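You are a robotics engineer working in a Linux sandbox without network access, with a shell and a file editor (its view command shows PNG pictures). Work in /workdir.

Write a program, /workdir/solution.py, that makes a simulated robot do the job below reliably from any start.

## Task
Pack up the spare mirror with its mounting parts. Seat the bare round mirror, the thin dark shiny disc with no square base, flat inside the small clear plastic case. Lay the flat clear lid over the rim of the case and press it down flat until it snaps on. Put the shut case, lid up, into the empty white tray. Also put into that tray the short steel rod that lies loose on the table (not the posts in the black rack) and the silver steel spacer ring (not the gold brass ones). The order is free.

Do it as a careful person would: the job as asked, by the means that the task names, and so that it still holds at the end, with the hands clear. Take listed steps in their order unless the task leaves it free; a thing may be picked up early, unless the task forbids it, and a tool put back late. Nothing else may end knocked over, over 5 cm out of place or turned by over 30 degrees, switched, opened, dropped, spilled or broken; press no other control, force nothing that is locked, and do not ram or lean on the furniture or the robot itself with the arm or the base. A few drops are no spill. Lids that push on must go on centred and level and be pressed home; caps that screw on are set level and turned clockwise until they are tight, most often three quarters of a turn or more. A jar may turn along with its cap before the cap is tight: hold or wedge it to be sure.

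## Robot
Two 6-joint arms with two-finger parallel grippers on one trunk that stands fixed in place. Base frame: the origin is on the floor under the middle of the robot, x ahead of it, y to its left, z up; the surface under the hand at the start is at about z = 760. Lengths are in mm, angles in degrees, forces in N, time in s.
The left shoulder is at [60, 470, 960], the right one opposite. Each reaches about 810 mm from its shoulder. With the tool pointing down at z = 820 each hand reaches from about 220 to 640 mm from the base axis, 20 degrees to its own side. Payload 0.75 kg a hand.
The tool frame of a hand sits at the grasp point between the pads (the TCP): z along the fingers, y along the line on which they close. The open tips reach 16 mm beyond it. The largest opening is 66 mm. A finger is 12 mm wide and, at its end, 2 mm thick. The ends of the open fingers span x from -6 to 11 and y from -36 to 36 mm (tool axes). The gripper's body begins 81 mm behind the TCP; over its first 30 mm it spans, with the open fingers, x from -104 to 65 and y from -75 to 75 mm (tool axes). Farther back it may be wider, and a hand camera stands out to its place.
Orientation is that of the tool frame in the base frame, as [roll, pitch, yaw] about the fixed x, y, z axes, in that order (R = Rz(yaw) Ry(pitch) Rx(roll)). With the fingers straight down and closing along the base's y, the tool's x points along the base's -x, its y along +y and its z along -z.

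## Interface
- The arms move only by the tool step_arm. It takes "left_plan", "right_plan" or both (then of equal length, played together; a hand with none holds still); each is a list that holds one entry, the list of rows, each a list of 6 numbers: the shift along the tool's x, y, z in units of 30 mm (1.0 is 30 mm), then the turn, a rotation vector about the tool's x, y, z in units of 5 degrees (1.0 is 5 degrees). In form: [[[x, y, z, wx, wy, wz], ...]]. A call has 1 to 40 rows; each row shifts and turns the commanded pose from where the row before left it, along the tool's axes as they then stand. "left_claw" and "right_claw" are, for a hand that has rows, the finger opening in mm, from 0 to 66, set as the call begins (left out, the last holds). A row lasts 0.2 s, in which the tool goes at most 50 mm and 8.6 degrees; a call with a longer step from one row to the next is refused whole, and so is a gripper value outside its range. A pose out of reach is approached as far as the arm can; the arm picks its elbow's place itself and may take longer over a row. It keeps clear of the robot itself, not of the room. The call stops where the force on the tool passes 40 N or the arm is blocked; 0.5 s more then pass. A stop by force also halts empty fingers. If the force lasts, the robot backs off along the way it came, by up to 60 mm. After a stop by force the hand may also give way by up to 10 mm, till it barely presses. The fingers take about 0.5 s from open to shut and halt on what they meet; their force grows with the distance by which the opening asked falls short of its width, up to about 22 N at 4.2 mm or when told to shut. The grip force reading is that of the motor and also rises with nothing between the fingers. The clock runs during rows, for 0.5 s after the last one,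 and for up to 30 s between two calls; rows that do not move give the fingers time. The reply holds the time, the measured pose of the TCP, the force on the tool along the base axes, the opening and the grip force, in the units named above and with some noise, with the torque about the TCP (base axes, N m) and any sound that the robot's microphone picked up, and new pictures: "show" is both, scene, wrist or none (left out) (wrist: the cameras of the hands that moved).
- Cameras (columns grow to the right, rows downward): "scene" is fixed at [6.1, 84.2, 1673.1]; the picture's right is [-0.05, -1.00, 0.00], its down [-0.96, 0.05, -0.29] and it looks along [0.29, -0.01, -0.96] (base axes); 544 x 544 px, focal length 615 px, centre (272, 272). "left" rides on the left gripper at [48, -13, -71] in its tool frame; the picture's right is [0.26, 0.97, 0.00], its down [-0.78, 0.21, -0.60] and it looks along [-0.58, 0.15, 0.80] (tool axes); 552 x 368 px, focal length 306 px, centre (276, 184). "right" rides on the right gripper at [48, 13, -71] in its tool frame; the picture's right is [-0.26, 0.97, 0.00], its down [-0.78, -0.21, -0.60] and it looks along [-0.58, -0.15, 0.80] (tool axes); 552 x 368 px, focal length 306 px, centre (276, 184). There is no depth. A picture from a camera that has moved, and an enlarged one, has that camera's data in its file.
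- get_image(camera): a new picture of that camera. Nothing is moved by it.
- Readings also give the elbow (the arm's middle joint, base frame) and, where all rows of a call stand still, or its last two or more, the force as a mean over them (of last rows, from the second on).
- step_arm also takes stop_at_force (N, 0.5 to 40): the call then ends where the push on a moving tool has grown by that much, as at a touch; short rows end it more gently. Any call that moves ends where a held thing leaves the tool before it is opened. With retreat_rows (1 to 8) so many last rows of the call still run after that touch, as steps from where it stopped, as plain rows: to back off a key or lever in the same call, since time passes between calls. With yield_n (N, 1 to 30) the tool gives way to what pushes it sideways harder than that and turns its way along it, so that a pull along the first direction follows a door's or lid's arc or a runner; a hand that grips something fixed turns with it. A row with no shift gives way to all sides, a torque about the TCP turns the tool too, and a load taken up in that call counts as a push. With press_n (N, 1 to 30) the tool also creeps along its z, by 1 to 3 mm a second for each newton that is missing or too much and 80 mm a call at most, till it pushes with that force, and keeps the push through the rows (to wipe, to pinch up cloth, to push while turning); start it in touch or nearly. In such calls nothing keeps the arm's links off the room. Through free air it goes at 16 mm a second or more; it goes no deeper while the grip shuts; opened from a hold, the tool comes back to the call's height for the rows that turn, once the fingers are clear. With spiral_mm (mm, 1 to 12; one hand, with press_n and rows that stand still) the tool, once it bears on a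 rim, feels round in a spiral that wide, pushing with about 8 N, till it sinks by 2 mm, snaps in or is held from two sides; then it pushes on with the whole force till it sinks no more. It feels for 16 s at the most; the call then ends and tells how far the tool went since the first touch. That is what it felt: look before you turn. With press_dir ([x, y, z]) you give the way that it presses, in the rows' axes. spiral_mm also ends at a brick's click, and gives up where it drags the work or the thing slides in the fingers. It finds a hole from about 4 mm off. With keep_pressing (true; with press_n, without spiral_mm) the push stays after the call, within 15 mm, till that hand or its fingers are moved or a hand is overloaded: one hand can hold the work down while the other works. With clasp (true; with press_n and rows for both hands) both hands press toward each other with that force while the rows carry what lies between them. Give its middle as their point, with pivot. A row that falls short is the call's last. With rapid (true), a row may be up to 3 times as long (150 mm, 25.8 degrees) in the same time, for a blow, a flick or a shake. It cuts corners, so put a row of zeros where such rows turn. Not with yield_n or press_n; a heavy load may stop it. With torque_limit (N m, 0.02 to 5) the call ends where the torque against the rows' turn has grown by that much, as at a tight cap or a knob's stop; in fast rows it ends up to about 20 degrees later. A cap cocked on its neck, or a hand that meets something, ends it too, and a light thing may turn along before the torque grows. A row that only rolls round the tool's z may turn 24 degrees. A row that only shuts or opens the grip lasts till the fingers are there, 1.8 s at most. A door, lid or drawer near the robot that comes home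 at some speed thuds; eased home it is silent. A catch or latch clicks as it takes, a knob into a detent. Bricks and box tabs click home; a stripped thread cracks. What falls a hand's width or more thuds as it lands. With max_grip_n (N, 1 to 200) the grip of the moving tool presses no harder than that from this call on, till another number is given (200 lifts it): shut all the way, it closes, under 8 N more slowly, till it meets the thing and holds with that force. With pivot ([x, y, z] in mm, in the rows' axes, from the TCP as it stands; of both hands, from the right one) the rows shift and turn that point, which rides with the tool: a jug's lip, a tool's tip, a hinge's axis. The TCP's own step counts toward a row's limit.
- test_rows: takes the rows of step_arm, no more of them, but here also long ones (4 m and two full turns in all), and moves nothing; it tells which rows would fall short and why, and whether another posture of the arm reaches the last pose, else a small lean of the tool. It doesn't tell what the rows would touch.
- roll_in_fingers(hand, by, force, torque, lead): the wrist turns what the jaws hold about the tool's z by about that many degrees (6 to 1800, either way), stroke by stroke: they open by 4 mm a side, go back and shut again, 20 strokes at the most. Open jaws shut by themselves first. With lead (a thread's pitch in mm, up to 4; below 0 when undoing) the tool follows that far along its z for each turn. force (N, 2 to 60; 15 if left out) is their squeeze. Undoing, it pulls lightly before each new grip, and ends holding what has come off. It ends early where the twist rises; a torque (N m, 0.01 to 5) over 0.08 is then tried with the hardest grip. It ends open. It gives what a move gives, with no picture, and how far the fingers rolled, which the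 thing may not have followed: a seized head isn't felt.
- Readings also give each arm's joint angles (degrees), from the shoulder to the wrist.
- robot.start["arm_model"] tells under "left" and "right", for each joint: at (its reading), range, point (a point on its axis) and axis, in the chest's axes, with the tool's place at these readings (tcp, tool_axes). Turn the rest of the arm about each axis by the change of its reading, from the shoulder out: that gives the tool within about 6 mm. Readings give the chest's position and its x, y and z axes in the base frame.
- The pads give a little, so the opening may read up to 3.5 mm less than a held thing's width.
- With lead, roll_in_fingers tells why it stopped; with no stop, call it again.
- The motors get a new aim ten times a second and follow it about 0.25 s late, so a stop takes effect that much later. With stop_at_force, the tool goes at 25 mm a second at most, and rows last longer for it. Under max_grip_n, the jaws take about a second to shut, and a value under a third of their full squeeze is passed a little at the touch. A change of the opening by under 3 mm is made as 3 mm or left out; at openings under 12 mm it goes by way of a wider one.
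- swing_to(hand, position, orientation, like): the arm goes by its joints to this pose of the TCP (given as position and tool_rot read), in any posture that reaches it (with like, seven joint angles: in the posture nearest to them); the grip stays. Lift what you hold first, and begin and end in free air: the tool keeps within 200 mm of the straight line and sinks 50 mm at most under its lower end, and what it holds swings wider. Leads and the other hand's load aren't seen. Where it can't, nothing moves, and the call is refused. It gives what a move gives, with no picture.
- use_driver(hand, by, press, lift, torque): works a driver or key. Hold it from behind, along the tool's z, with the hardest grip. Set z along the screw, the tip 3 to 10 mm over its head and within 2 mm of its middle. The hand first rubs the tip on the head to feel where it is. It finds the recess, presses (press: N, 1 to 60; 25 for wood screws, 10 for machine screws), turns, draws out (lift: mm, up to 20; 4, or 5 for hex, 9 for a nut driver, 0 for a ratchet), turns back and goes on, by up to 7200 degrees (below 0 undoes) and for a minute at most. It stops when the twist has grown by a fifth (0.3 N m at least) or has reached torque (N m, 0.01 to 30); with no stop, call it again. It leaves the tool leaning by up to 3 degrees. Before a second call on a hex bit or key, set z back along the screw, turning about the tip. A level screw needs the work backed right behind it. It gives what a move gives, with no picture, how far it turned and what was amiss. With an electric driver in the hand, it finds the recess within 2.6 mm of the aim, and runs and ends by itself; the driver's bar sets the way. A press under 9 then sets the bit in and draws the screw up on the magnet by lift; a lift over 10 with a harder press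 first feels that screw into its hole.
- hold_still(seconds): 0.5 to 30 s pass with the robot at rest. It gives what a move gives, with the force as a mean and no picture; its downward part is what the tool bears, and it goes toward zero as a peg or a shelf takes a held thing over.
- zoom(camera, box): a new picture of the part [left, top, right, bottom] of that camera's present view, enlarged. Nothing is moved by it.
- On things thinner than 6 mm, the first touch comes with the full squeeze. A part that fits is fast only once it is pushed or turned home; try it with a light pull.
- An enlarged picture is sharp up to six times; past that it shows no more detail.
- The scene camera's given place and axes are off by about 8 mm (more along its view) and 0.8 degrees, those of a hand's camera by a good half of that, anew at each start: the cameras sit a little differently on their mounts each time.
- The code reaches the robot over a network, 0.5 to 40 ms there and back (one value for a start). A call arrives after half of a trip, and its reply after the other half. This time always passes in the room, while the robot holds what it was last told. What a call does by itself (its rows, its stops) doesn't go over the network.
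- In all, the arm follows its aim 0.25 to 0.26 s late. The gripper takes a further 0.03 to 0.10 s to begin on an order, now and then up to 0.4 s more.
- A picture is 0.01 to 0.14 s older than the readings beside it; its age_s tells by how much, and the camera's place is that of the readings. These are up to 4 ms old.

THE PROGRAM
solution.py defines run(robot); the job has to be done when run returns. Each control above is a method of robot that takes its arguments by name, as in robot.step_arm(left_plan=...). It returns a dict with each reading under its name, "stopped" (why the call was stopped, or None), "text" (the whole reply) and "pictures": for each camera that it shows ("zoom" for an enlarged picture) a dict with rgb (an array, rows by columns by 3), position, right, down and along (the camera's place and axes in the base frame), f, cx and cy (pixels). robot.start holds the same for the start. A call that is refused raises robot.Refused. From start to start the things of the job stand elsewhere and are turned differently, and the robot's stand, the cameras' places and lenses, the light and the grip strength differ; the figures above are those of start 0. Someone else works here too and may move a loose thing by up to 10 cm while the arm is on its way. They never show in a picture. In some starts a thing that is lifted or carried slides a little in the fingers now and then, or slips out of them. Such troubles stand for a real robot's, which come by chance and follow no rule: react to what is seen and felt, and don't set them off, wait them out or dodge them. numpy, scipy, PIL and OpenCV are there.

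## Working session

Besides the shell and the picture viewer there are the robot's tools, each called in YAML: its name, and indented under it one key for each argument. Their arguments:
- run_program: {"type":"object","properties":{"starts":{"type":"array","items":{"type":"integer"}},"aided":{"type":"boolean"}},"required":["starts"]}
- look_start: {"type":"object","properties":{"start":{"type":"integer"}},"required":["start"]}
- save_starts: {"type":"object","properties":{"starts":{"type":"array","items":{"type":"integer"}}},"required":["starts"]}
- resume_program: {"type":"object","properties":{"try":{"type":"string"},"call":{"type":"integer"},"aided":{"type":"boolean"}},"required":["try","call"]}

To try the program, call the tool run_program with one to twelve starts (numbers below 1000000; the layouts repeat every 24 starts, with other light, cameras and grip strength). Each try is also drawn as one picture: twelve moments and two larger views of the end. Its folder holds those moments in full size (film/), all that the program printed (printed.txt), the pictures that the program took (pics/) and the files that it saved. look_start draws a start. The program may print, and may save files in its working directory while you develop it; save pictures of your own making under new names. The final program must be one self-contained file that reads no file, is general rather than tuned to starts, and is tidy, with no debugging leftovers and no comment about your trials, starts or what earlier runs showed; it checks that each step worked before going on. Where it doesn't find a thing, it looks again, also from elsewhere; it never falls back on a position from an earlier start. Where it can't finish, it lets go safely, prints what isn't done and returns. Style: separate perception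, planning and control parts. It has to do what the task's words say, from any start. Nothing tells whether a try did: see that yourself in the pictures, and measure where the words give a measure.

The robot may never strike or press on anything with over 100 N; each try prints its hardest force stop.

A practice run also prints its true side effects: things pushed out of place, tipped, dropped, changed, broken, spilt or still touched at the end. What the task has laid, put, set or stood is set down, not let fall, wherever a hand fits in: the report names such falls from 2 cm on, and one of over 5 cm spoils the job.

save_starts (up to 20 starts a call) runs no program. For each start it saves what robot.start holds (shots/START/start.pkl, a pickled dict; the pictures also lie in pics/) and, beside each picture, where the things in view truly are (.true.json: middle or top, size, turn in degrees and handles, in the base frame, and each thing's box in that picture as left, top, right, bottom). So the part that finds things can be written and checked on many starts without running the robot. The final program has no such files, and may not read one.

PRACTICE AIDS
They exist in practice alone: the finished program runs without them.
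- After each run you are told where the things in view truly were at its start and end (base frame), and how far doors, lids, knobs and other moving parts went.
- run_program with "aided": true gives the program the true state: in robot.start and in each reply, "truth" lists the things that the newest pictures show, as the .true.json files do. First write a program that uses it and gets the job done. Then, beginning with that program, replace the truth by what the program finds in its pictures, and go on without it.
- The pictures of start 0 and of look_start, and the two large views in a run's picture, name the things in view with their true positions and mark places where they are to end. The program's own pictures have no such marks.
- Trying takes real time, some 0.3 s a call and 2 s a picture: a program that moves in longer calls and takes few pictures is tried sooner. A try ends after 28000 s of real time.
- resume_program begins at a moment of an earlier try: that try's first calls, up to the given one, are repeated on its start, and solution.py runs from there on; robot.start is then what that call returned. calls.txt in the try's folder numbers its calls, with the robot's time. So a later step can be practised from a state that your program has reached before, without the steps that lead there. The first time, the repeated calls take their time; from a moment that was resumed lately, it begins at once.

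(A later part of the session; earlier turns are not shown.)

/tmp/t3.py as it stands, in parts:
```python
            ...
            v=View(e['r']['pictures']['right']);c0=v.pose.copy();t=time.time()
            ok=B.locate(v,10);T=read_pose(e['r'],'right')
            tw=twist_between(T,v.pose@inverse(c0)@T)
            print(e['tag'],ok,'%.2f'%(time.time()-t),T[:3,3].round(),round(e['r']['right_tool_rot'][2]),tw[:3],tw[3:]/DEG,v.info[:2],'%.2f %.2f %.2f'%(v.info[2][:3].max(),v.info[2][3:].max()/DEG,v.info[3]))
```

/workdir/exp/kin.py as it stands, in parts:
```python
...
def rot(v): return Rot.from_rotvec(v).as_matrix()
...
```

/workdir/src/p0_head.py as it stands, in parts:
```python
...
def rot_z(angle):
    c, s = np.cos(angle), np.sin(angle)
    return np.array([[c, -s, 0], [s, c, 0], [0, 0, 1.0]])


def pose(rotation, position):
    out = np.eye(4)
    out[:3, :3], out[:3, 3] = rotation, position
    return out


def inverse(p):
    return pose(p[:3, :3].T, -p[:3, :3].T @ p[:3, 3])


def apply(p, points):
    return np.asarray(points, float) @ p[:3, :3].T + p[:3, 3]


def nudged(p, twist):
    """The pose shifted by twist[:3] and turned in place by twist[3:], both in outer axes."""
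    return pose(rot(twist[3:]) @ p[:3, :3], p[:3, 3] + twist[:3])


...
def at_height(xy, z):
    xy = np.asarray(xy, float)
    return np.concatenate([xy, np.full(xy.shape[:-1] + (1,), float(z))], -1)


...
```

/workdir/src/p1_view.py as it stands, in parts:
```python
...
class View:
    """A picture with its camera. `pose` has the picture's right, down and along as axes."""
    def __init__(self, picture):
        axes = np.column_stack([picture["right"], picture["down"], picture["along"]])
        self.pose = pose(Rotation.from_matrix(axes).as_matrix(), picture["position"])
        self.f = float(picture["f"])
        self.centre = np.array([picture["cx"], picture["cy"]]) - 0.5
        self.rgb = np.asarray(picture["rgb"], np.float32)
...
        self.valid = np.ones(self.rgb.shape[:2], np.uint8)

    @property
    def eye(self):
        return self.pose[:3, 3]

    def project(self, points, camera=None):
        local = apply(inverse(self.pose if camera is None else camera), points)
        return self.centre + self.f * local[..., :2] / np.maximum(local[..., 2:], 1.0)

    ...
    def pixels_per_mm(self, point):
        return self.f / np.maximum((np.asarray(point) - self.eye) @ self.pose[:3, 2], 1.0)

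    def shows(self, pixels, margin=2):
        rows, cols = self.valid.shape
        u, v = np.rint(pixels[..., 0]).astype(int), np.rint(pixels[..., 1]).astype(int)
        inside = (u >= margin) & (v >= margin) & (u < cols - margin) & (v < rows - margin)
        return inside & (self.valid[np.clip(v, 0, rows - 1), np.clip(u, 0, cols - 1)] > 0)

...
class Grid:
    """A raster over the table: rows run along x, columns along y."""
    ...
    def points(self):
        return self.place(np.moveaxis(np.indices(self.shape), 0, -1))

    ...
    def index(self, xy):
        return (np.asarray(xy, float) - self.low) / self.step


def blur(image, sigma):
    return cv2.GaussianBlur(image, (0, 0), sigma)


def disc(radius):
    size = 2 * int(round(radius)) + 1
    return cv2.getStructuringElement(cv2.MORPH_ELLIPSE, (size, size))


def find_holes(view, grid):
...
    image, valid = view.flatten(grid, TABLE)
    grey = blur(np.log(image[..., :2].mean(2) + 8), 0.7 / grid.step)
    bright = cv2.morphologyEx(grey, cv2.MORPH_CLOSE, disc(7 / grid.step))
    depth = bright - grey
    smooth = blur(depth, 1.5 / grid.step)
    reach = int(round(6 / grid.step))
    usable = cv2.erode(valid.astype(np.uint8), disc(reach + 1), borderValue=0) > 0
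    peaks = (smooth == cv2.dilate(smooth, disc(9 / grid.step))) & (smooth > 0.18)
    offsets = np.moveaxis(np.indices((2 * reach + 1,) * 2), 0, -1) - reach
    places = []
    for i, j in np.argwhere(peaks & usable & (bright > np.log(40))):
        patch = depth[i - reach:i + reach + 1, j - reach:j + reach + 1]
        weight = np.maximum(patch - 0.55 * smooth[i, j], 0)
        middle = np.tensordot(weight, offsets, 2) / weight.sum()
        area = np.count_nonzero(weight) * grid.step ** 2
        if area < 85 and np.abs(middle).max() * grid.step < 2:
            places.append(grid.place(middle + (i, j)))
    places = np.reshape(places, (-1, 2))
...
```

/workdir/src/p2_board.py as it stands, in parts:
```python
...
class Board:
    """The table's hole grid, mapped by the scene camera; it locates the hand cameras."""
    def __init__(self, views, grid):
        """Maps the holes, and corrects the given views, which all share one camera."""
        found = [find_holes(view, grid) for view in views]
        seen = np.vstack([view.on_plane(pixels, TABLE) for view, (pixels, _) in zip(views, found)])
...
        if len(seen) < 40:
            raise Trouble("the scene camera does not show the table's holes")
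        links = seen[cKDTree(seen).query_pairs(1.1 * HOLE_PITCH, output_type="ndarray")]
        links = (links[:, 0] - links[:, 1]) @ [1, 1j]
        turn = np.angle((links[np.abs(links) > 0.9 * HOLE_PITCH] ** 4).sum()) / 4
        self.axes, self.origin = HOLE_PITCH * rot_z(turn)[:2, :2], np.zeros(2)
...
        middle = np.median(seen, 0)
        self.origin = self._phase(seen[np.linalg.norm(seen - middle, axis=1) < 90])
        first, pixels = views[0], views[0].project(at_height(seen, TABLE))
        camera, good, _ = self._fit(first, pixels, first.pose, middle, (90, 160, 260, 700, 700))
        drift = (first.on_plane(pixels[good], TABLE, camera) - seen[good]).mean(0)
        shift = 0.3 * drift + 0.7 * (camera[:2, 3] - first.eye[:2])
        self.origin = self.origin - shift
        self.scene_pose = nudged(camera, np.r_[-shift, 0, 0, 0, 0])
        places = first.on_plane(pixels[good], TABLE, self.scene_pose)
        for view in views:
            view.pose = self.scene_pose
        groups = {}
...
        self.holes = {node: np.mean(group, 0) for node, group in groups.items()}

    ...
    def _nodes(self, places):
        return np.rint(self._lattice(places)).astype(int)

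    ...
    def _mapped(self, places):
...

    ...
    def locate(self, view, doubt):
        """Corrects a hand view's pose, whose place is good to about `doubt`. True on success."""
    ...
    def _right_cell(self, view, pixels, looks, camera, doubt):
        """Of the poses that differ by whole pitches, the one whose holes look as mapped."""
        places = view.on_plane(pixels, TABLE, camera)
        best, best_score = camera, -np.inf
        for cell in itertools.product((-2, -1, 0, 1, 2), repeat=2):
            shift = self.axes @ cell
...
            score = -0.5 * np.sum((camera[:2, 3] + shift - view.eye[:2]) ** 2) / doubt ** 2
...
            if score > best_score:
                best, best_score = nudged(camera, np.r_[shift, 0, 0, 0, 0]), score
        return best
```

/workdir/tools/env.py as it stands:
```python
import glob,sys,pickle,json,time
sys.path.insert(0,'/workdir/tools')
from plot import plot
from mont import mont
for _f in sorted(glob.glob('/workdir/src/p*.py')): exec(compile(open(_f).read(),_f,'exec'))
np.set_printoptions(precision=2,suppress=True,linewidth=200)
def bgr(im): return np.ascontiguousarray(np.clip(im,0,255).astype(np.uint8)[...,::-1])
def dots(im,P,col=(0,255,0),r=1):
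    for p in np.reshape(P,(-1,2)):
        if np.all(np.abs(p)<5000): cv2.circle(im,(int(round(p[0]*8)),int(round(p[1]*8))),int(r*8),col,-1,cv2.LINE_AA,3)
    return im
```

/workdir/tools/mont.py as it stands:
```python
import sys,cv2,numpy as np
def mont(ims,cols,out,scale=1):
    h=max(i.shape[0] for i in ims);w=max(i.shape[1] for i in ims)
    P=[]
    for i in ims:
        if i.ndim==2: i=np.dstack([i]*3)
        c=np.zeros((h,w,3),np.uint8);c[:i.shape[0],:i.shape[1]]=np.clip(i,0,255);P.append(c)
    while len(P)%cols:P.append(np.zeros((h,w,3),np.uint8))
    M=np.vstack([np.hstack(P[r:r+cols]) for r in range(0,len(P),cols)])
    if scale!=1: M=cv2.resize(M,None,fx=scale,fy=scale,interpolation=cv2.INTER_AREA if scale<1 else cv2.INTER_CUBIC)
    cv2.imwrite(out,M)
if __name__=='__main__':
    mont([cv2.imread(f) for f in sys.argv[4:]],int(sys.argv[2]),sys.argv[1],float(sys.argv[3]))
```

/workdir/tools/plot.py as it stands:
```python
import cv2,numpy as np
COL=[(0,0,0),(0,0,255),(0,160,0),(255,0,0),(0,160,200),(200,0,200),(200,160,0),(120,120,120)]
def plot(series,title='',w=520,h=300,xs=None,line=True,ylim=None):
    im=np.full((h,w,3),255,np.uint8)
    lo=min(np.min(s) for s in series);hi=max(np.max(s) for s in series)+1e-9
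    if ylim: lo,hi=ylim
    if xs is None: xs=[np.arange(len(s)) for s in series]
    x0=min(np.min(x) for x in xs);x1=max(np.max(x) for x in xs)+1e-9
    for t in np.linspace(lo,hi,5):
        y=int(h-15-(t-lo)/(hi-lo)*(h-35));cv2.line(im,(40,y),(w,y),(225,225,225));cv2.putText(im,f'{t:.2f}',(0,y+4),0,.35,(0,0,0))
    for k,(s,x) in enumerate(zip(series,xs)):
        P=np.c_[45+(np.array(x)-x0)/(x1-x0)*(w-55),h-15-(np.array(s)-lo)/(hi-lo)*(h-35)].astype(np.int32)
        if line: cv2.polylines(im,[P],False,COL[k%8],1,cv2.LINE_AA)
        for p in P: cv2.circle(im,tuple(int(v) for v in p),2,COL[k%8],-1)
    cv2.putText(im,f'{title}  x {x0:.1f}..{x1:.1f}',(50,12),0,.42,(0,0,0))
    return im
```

View /workdir/v/a.png

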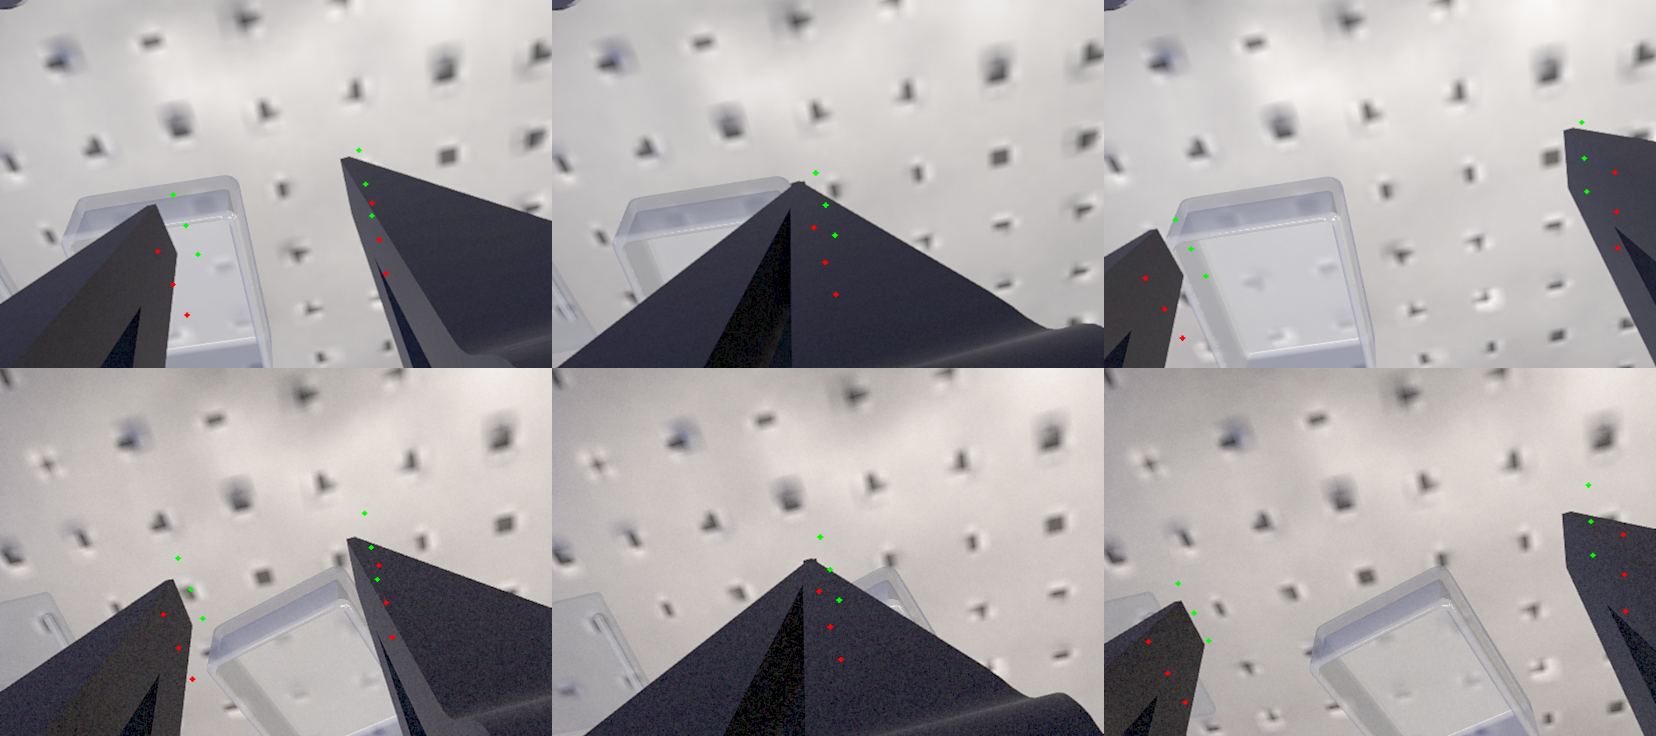

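```bash
cd /workdir; python3 - <<'E'
import re
s=open('src/p1_view.py').read()
s=s.replace('''    """Pixels and dark areas of the tapped holes that a view shows within the grid."""''','''    """Pixels and looks (small patches) of the tapped holes that a view shows on the grid."""''')
s=s.replace('''    places, areas = [], []
''','''    places = []
''')
s=s.replace('''            areas.append(area)
''','')
s=s.replace('''    return view.project(at_height(places, TABLE)), np.array(areas)
''','''    around = Grid((-4.5, -4.5), (4.6, 4.6), 1.5).points().reshape(-1, 2)
    looks = ndimage.map_coordinates(depth, grid.index(places[:, None] + around).T, order=1).T
    return view.project(at_height(places, TABLE)), looks / (looks.mean(1, keepdims=True) + 0.15)
''')
s=s.replace('''        self.valid = np.ones(self.rgb.shape[:2], np.uint8)
''','''        self.tone = np.log(self.rgb + 25)
        self.valid = np.ones(self.rgb.shape[:2], np.uint8)
''')
open('src/p1_view.py','w').write(s)
s=open('src/p2_board.py').read()
s=s.replace('''        areas = np.concatenate([area for _, area in found])''','''        looks = np.vstack([look for _, look in found])''')
s=s.replace('''        for node, place, area in zip(self._nodes(places), places, areas[good]):
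            groups.setdefault(tuple(node), []).append([*place, area])
        self.holes = {node: np.mean(group, 0) for node, group in groups.items()}''','''        for node, place, look in zip(self._nodes(places), places, looks[good]):
            groups.setdefault(tuple(node), []).append([*place, *look])
        self.holes = {node: np.mean(group, 0) for node, group in groups.items()}''')
s=s.replace('''        self.holes = {}
''','''        self.holes, self.no_look = {}, np.full(looks.shape[1], np.nan)
''')
s=s.replace('''        """Place and area of the hole nearest to each place; the area is NaN if unmapped."""
        return np.array([self.holes.get(tuple(node), [*(self.origin + self.axes @ node), np.nan])
                         for node in self._nodes(places)])''','''        """Place and look of the hole nearest to each place; the look is NaN if unmapped."""
        return np.array([self.holes[node] if node in self.holes
                         else np.r_[self.origin + self.axes @ node, self.no_look]
                         for node in map(tuple, self._nodes(places))])''')
s=s.replace('areas','looks')
a=s.index('            mapped = self._mapped(places + shift)[:, 2]');b=s.index('            if score > best_score')
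s=s[:a]+'''            mapped = self._mapped(places + shift)[:, 2:]
            known = ~np.isnan(mapped[:, 0])
            score = -0.5 * np.sum((camera[:2, 3] + shift - view.eye[:2]) ** 2) / doubt ** 2
            if known.sum() >= 8:
                a, b = (x[known] - x[known].mean(0) for x in (mapped, looks))
                likeness = np.corrcoef(a.ravel(), b.ravel())[0, 1]
                score += min(known.sum(), 40) * max(likeness, 0) ** 2
                view.like = sorted(getattr(view, "like", []) + [round(float(likeness), 2)])[-3:]  # DEV
'''+s[b:]
open('src/p2_board.py','w').write(s)
E
cat > src/p3_edges.py <<'E'


# --------------------------------------------------------------------------------------
# Perception: fitting wire models to edges
# --------------------------------------------------------------------------------------
# A wire is an array of short 3D strokes, shaped (n, 2, 3), along the edges of a thing.

def strokes(corners, spacing):
    """A wire along a polyline."""
    corners = np.asarray(corners, float)
    along = np.r_[0, np.cumsum(np.linalg.norm(np.diff(corners, axis=0), axis=1))]
    count = max(1, int(round(along[-1] / spacing)))
    at = (np.arange(count)[:, None] + [0.4, 0.6]) * along[-1] / count
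    return np.stack([np.interp(at, along, corners[:, k]) for k in range(3)], -1)


def edge_profiles(view, wire, reach):
    """Crisp-edge strength across each stroke, with the strokes' pixels and normals."""
    ends = view.project(wire)
    middle, tangent = ends.mean(1), ends[:, 1] - ends[:, 0]
    tangent /= np.linalg.norm(tangent, axis=1, keepdims=True) + 1e-9
    normal = tangent[:, ::-1] * (1, -1)
    offsets = np.arange(-reach - 4, reach + 4.1, 0.5)
    pixels = middle[:, None] + offsets[:, None] * normal[:, None]
    tone = np.mean([cv2.remap(view.tone, (pixels + k * tangent[:, None]).astype(np.float32), None,
                              cv2.INTER_LINEAR, borderMode=cv2.BORDER_REPLICATE)
                    for k in (-2, -1, 0, 1, 2)], 0)
    fine, coarse = (ndimage.gaussian_filter1d(tone, s, axis=1, order=1) for s in (1.2, 4.0))
    strength = np.linalg.norm(fine, axis=2) - np.linalg.norm(coarse, axis=2)
    shown = view.shows(pixels)
    return middle, normal, offsets, np.maximum(2 * strength, 0) * shown, shown[:, len(offsets) // 2]


def fit_wire(views, wire_of, start, doubt, slack=1.5):
    """Moves a wire model onto the edges, which lie within about `slack` mm of it.

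    `wire_of(values, view)` builds the wire; `doubt` is how far each value may be off.
    Returns the values and the share of the visible wire that lies on an edge.
    """
    start, doubt = np.array(start, float), np.array(doubt, float)
    values, support = start.copy(), 0.0
    for widths in ((1.0, 0.8, 0.6, 0.45), (0.35, 0.25, 0.15, 0.0, 0.0)):
        base, terms = values.copy(), []
        for view in views:
            wire = wire_of(base, view)
            span = slack * float(view.pixels_per_mm(wire.mean((0, 1))))
            middle, normal, offsets, strength, shown = edge_profiles(
                view, wire, np.ceil(2 * span * widths[0]))
            jac = np.column_stack([
                ((view.project(wire_of(base + d, view)).mean(1) - middle) * normal).sum(1) / d.sum()
                for d in np.diag(doubt * 1e-3)])
            peaks = strength >= ndimage.maximum_filter1d(strength, 3, axis=1)
            peaks = ndimage.maximum_filter1d(peaks, 3, axis=1)
            power = peaks * strength ** 2 / (ndimage.maximum_filter1d(strength, 5, axis=1) ** 1.5
                                             * 0.2 + 0.015 ** 2)
            terms.append((jac[shown], offsets, power[shown], strength[shown], span))
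        for width in widths:
            lhs, rhs, hits = np.diag(doubt ** -2), (start - base) / doubt ** 2, []
            for jac, offsets, power, strength, span in terms:
                sigma = max(width * span, 0.9)
                miss = offsets - (jac @ (values - base))[:, None]
                pull = power * np.exp(-0.5 * (miss / sigma) ** 2)
                total = pull.sum(1) + 1e-9
                weight = total / (total + 0.7) / sigma ** 2
                lhs += jac.T @ (jac * weight[:, None])
                rhs += jac.T @ (weight * (pull @ offsets) / total)
                hits.append(np.minimum((strength * (np.abs(miss) < 1.0)).max(1) / 0.02, 1))
            values = base + np.linalg.solve(lhs, rhs)
            hits = np.concatenate(hits)
            support = hits.sum() / max(len(hits), 12)
    return values, support
E
cat > /tmp/t5.py <<'E'
exec(open('tools/env.py').read())
def read_pose(r,h): return pose(Rotation.from_euler('xyz',r[h+'_tool_rot'],degrees=True).as_matrix(),r[h+'_position'])
def seg(a,b,n):
    t=(np.arange(n)[:,None]+[.4,.6])/n
    return np.array(a,float)+t[...,None]*(np.array(b,float)-a)
def fw(m,w,L=30):
    a,t,k1,k2,k3,g,x0,z0,k4=m
    W=[]
    for s in(-1,1):
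        A=np.array([x0+a,s*(w/2+g),z0]);B=A-[2*a,0,0];C=A+[0,s*t,0]
        parts=[seg(C+L*np.array([k2,s*k3,-1]),C+1*np.array([k2,s*k3,-1]),20),seg(A-[1,0,0],B+[1,0,0],10),seg(B+1*np.array([-k1,s*k4,-1]),B+L*np.array([-k1,s*k4,-1]),20)]
        W+= [p[:,::s] for p in parts]
    return np.concatenate(W)
m0=np.array([6,1.5,.2,.2,.42,0,0,16,0.])
NOM={'left':pose(rot(np.array([-31.17,-23.99,72.41])*DEG),[48.2,-12.75,-70.3]),'right':pose(rot(np.array([-25.7,-33.38,100.78])*DEG),[48.2,12.75,-70.3])}
def prof(v,W,cam,offs):
    e=v.project(W,cam);mid=e.mean(1);t=e[:,1]-e[:,0];t/=np.linalg.norm(t,axis=1,keepdims=True);n=t[:,::-1]*(1,-1)
    g=v.rgb[...,:2].mean(2)
    return mid,n,cv2.remap(g,(mid[:,None]+offs[:,None]*n[:,None]).astype(np.float32),None,cv2.INTER_LINEAR,borderMode=cv2.BORDER_REPLICATE)
groups=[]
for i in range(40):
    s=pickle.load(open(f'shots/{i}/start.pkl','rb'))
    for h in NOM: groups.append((h,[(View(s['pictures'][h]),s[h+'_width'])]))
for run in ['006_start0','006_start4']:
    st,L=pickle.load(open(f'runs/{run}/log.pkl','rb'));G=[]
    for i,e in enumerate(L):
        if e['tag']=='fzoom' and L[i-1]['r']['right_width']>25:
            G+=[(View(L[i-1]['r']['pictures']['right']),L[i-1]['r']['right_width']),(View(e['r']['pictures']['zoom']),L[i-1]['r']['right_width'])]
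    groups.append(('right',G[::-1][1:]+G[-1:]))
X=[]
for h,G in groups:
    v,w=G[0];W=fw(m0,w,15);mid,n,_=prof(v,W,NOM[h],np.zeros(1))
    S=np.array(list(itertools.product(np.arange(-9,9.1,1),repeat=3)))
    px=v.project(W.mean(1)[None]-S[:,None],NOM[h]);g=blur(np.clip(v.rgb[...,:2].mean(2),30,90),1)
    f=lambda p:cv2.remap(g,p.astype(np.float32),None,cv2.INTER_LINEAR)
    sc=(f(px+2*n)-f(px-2*n)).mean(1);k=np.abs(sc).argmax();X.append(np.r_[S[k],0,0,0]);sg=np.sign(sc[k])
print(sg);X=np.array(X);m=m0.copy();prior=np.r_[[3.]*3,[.3*DEG]*3]
for it in range(6):
    Lf=15 if it<2 else 30
    H=np.diag(1/np.array([1,1,.1,.1,.1,1,2,2,.03])**2);b=H@(m0-m);per=[];rms=[]
    for gi,(h,G) in enumerate(groups):
        obs=[]
        for v,w in G:
            offs=np.arange(-5,5.1,.25);mid,n,P=prof(v,fw(m,w,Lf),nudged(NOM[h],X[gi]),offs)
            d=sg*ndimage.gaussian_filter1d(P,2.5,axis=1,order=1);k=d.argmax(1);ok=(d.max(1)>4)&(k>1)&(k<39)&v.shows(mid,6)
            obs.append((mid+offs[k][:,None]*n,n,ok))
        def res(z): return np.concatenate([(((v.project(fw(z[6:],w,Lf),nudged(NOM[h],z[:6])).mean(1)-o)*n).sum(1))[ok] for (v,w),(o,n,ok) in zip(G,obs)])
        z=np.r_[X[gi],m];r=res(z);Jc=np.column_stack([(res(z+d)-r)/1e-4 for d in np.eye(15)*1e-4]);wt=1/(0.5**2+r**2)
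        A=Jc.T@(Jc*wt[:,None]);g=-Jc.T@(r*wt);A[:6,:6]+=np.diag(prior**-2);g[:6]-=X[gi]/prior**2
        Ai=np.linalg.inv(A[:6,:6]);H+=A[6:,6:]-A[6:,:6]@Ai@A[:6,6:];b+=g[6:]-A[6:,:6]@Ai@g[:6];per.append((Ai,g[:6],A[:6,6:]));rms.append(np.median(np.abs(r)))
    dm=np.linalg.solve(H,b);m+=dm
    for gi,(Ai,g,Bm) in enumerate(per): X[gi]+=Ai@(g-Bm@dm)
    print(np.array2string(m,precision=3),np.mean(rms),np.max(rms))
Y=X/np.r_[1,1,1,[DEG]*3];print(Y.mean(0),Y.std(0),np.abs(Y).max(0));print(Y[[1,80,9,81]])
E
python3 /tmp/t5.py; sed -i 's/v.info\[3\]))/v.info[3]),v.like)/; s/B.locate(v,10)/B.locate(v,14)/' /tmp/t3.py; python3 /tmp/t3.py | grep -v finger | awk 'NR>20' | cut -c1-150
```

```text
-1.0
[ 5.194  1.824  0.3    0.205  0.428 -0.003  2.853 16.074  0.061] 0.8567073170731719 1.7500000000000027
[ 4.949  1.762  0.335  0.208  0.422 -0.045  2.824 16.912  0.085] 0.24542682926829107 0.49999999999999545
[ 4.891  1.942  0.345  0.207  0.424 -0.069  2.807 16.945  0.091] 0.13567073170731256 0.4999999999999874
[ 4.881  1.985  0.348  0.207  0.426 -0.069  2.793 16.966  0.093] 0.036585365853657695 0.2500000000000119
[ 4.876  2.     0.348  0.207  0.426 -0.067  2.787 16.981  0.093] 0.051829268292681 0.25000000000000566
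[ 4.872  2.011  0.349  0.207  0.426 -0.069  2.791 16.973  0.094] 0.04725609756097439 0.25000000000001443
[-0.08  0.22 -0.03  0.03 -0.01 -0.06] [3.81 3.01 4.43 0.24 0.22 0.23] [ 9.18  8.16 12.68  0.59  0.68  0.6 ]
[[ 2.13  3.28  2.27 -0.13 -0.06  0.09]
 [ 2.18  2.96  2.3  -0.27 -0.12  0.01]
 [ 6.31  3.17 -2.91  0.38  0.32 -0.32]
 [ 6.22  3.55 -3.04  0.54  0.38 -0.21]]
up True 0.05 [ 269. -229.  827.] -180 [ 9.67 15.89 -1.87] [ 1.44 -1.81  3.5 ] (77, 73) 0.25 0.07 0.36 [0.2, 0.62, 0.73]
006_start4 0.35267114639282227 [-3.19  6.74  3.24] [-1.18 -0.45 -0.2 ] [  1.24 -11.78] -0.1869567721717596 323 [0.38 0.35]
pic True 0.11 [ 328. -123.  926.] 180 [-18.56  -1.41   5.69] [-0.89  1.62 -0.08] (235, 204) 0.18 0.03 0.27 [0.21, 0.55, 0.83]
pic True 0.06 [ 333. -116.  859.] -180 [-18.37   0.96   5.09] [-0.96  1.59 -0.16] (124, 114) 0.19 0.04 0.22 [0.23, 0.5, 0.79]
pic True 0.05 [ 333. -115.  828.] 180 [-18.25   1.08   5.37] [-0.94  1.56 -0.18] (86, 72) 0.20 0.05 0.19 [0.25, 0.46, 0.84]
pic True 0.05 [ 327. -123.  839.] -180 [-18.34   1.28   5.19] [-0.89  1.58 -0.16] (103, 83) 0.20 0.05 0.20 [0.22, 0.42, 0.82]
pic True 0.06 [ 338. -109.  855.] -176 [-18.47   0.46   5.21] [-0.95  1.55 -0.15] (122, 104) 0.20 0.05 0.24 [0.21, 0.45, 0.8]
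pic True 0.05 [ 329. -120.  842.] -180 [-17.91   1.26   5.01] [-0.93  1.6  -0.15] (115, 91) 0.18 0.04 0.19 [0.2, 0.46, 0.81]
pic True 0.05 [ 319. -130.  843.] 176 [-17.81   1.75   4.94] [-0.88  1.61 -0.14] (106, 88) 0.19 0.05 0.19 [0.18, 0.47, 0.8]
pic True 0.06 [ 327. -119.  854.] 180 [-18.09   1.19   5.08] [-0.96  1.58 -0.2 ] (116, 104) 0.20 0.05 0.23 [0.21, 0.46, 0.78]
pic True 0.06 [ 329. -119.  854.] -20 [-5.05 -7.73  4.69] [ 0.27  0.72 -0.16] (74, 71) 0.26 0.08 0.26 [0.15, 0.24, 0.59]
pic True 0.06 [ 329. -120.  854.] -100 [-15.26  -8.74   4.78] [-0.69  0.64 -0.11] (117, 105) 0.20 0.05 0.24 [0.2, 0.42, 0.67]
pic True 0.06 [ 329. -120.  854.] 100 [-9.07  5.64  5.14] [-0.04  1.93 -0.09] (135, 131) 0.20 0.04 0.26 [0.22, 0.48, 0.78]
pic True 0.06 [239.  -0. 855.] 180 [-17.06   0.7    5.72] [-1.16  1.53 -0.17] (128, 104) 0.17 0.04 0.19 [0.18, 0.42, 0.72]
pic True 0.07 [380.   3. 853.] -180 [-17.66   0.49   5.2 ] [-0.97  1.6   0.06] (121, 98) 0.20 0.04 0.24 [0.21, 0.41, 0.8]
pic True 0.05 [ 397. -148.  839.] -120 [-17.88  -6.7    4.95] [-0.7   0.89 -0.16] (107, 80) 0.18 0.06 0.34 [0.21, 0.36, 0.66]
pic True 0.06 [299. -21. 853.] -180 [-17.49   0.72   5.68] [-1.04  1.51 -0.03] (128, 96) 0.18 0.04 0.18 [0.19, 0.39, 0.73]
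pic True 0.04 [ 271. -226.  810.] -180 [-18.34   1.64   7.46] [-0.91  1.49 -0.35] (60, 59) 0.23 0.07 0.31 [0.21, 0.52, 0.73]
touch True 0.03 [ 272. -223.  776.] 180 [-18.68   1.64   4.51] [-0.97  1.39 -0.3 ] (30, 30) 0.25 0.09 0.21 [0.24, 0.59, 0.78]
press True 0.03 [ 272. -223.  776.] 180 [-18.8    1.67   4.57] [-0.95  1.37 -0.27] (31, 31) 0.24 0.09 0.23 [0.21, 0.54, 0.68]
press True 0.02 [ 272. -223.  776.] 180 [-18.78   1.74   4.54] [-0.95  1.37 -0.26] (31, 31) 0.24 0.09 0.23 [0.22, 0.54, 0.67]
up True 0.04 [ 269. -228.  827.] 180 [-18.82   1.8    4.69] [-0.92  1.54 -0.29] (80, 78) 0.21 0.06 0.28 [0.2, 0.51, 0.73]
```

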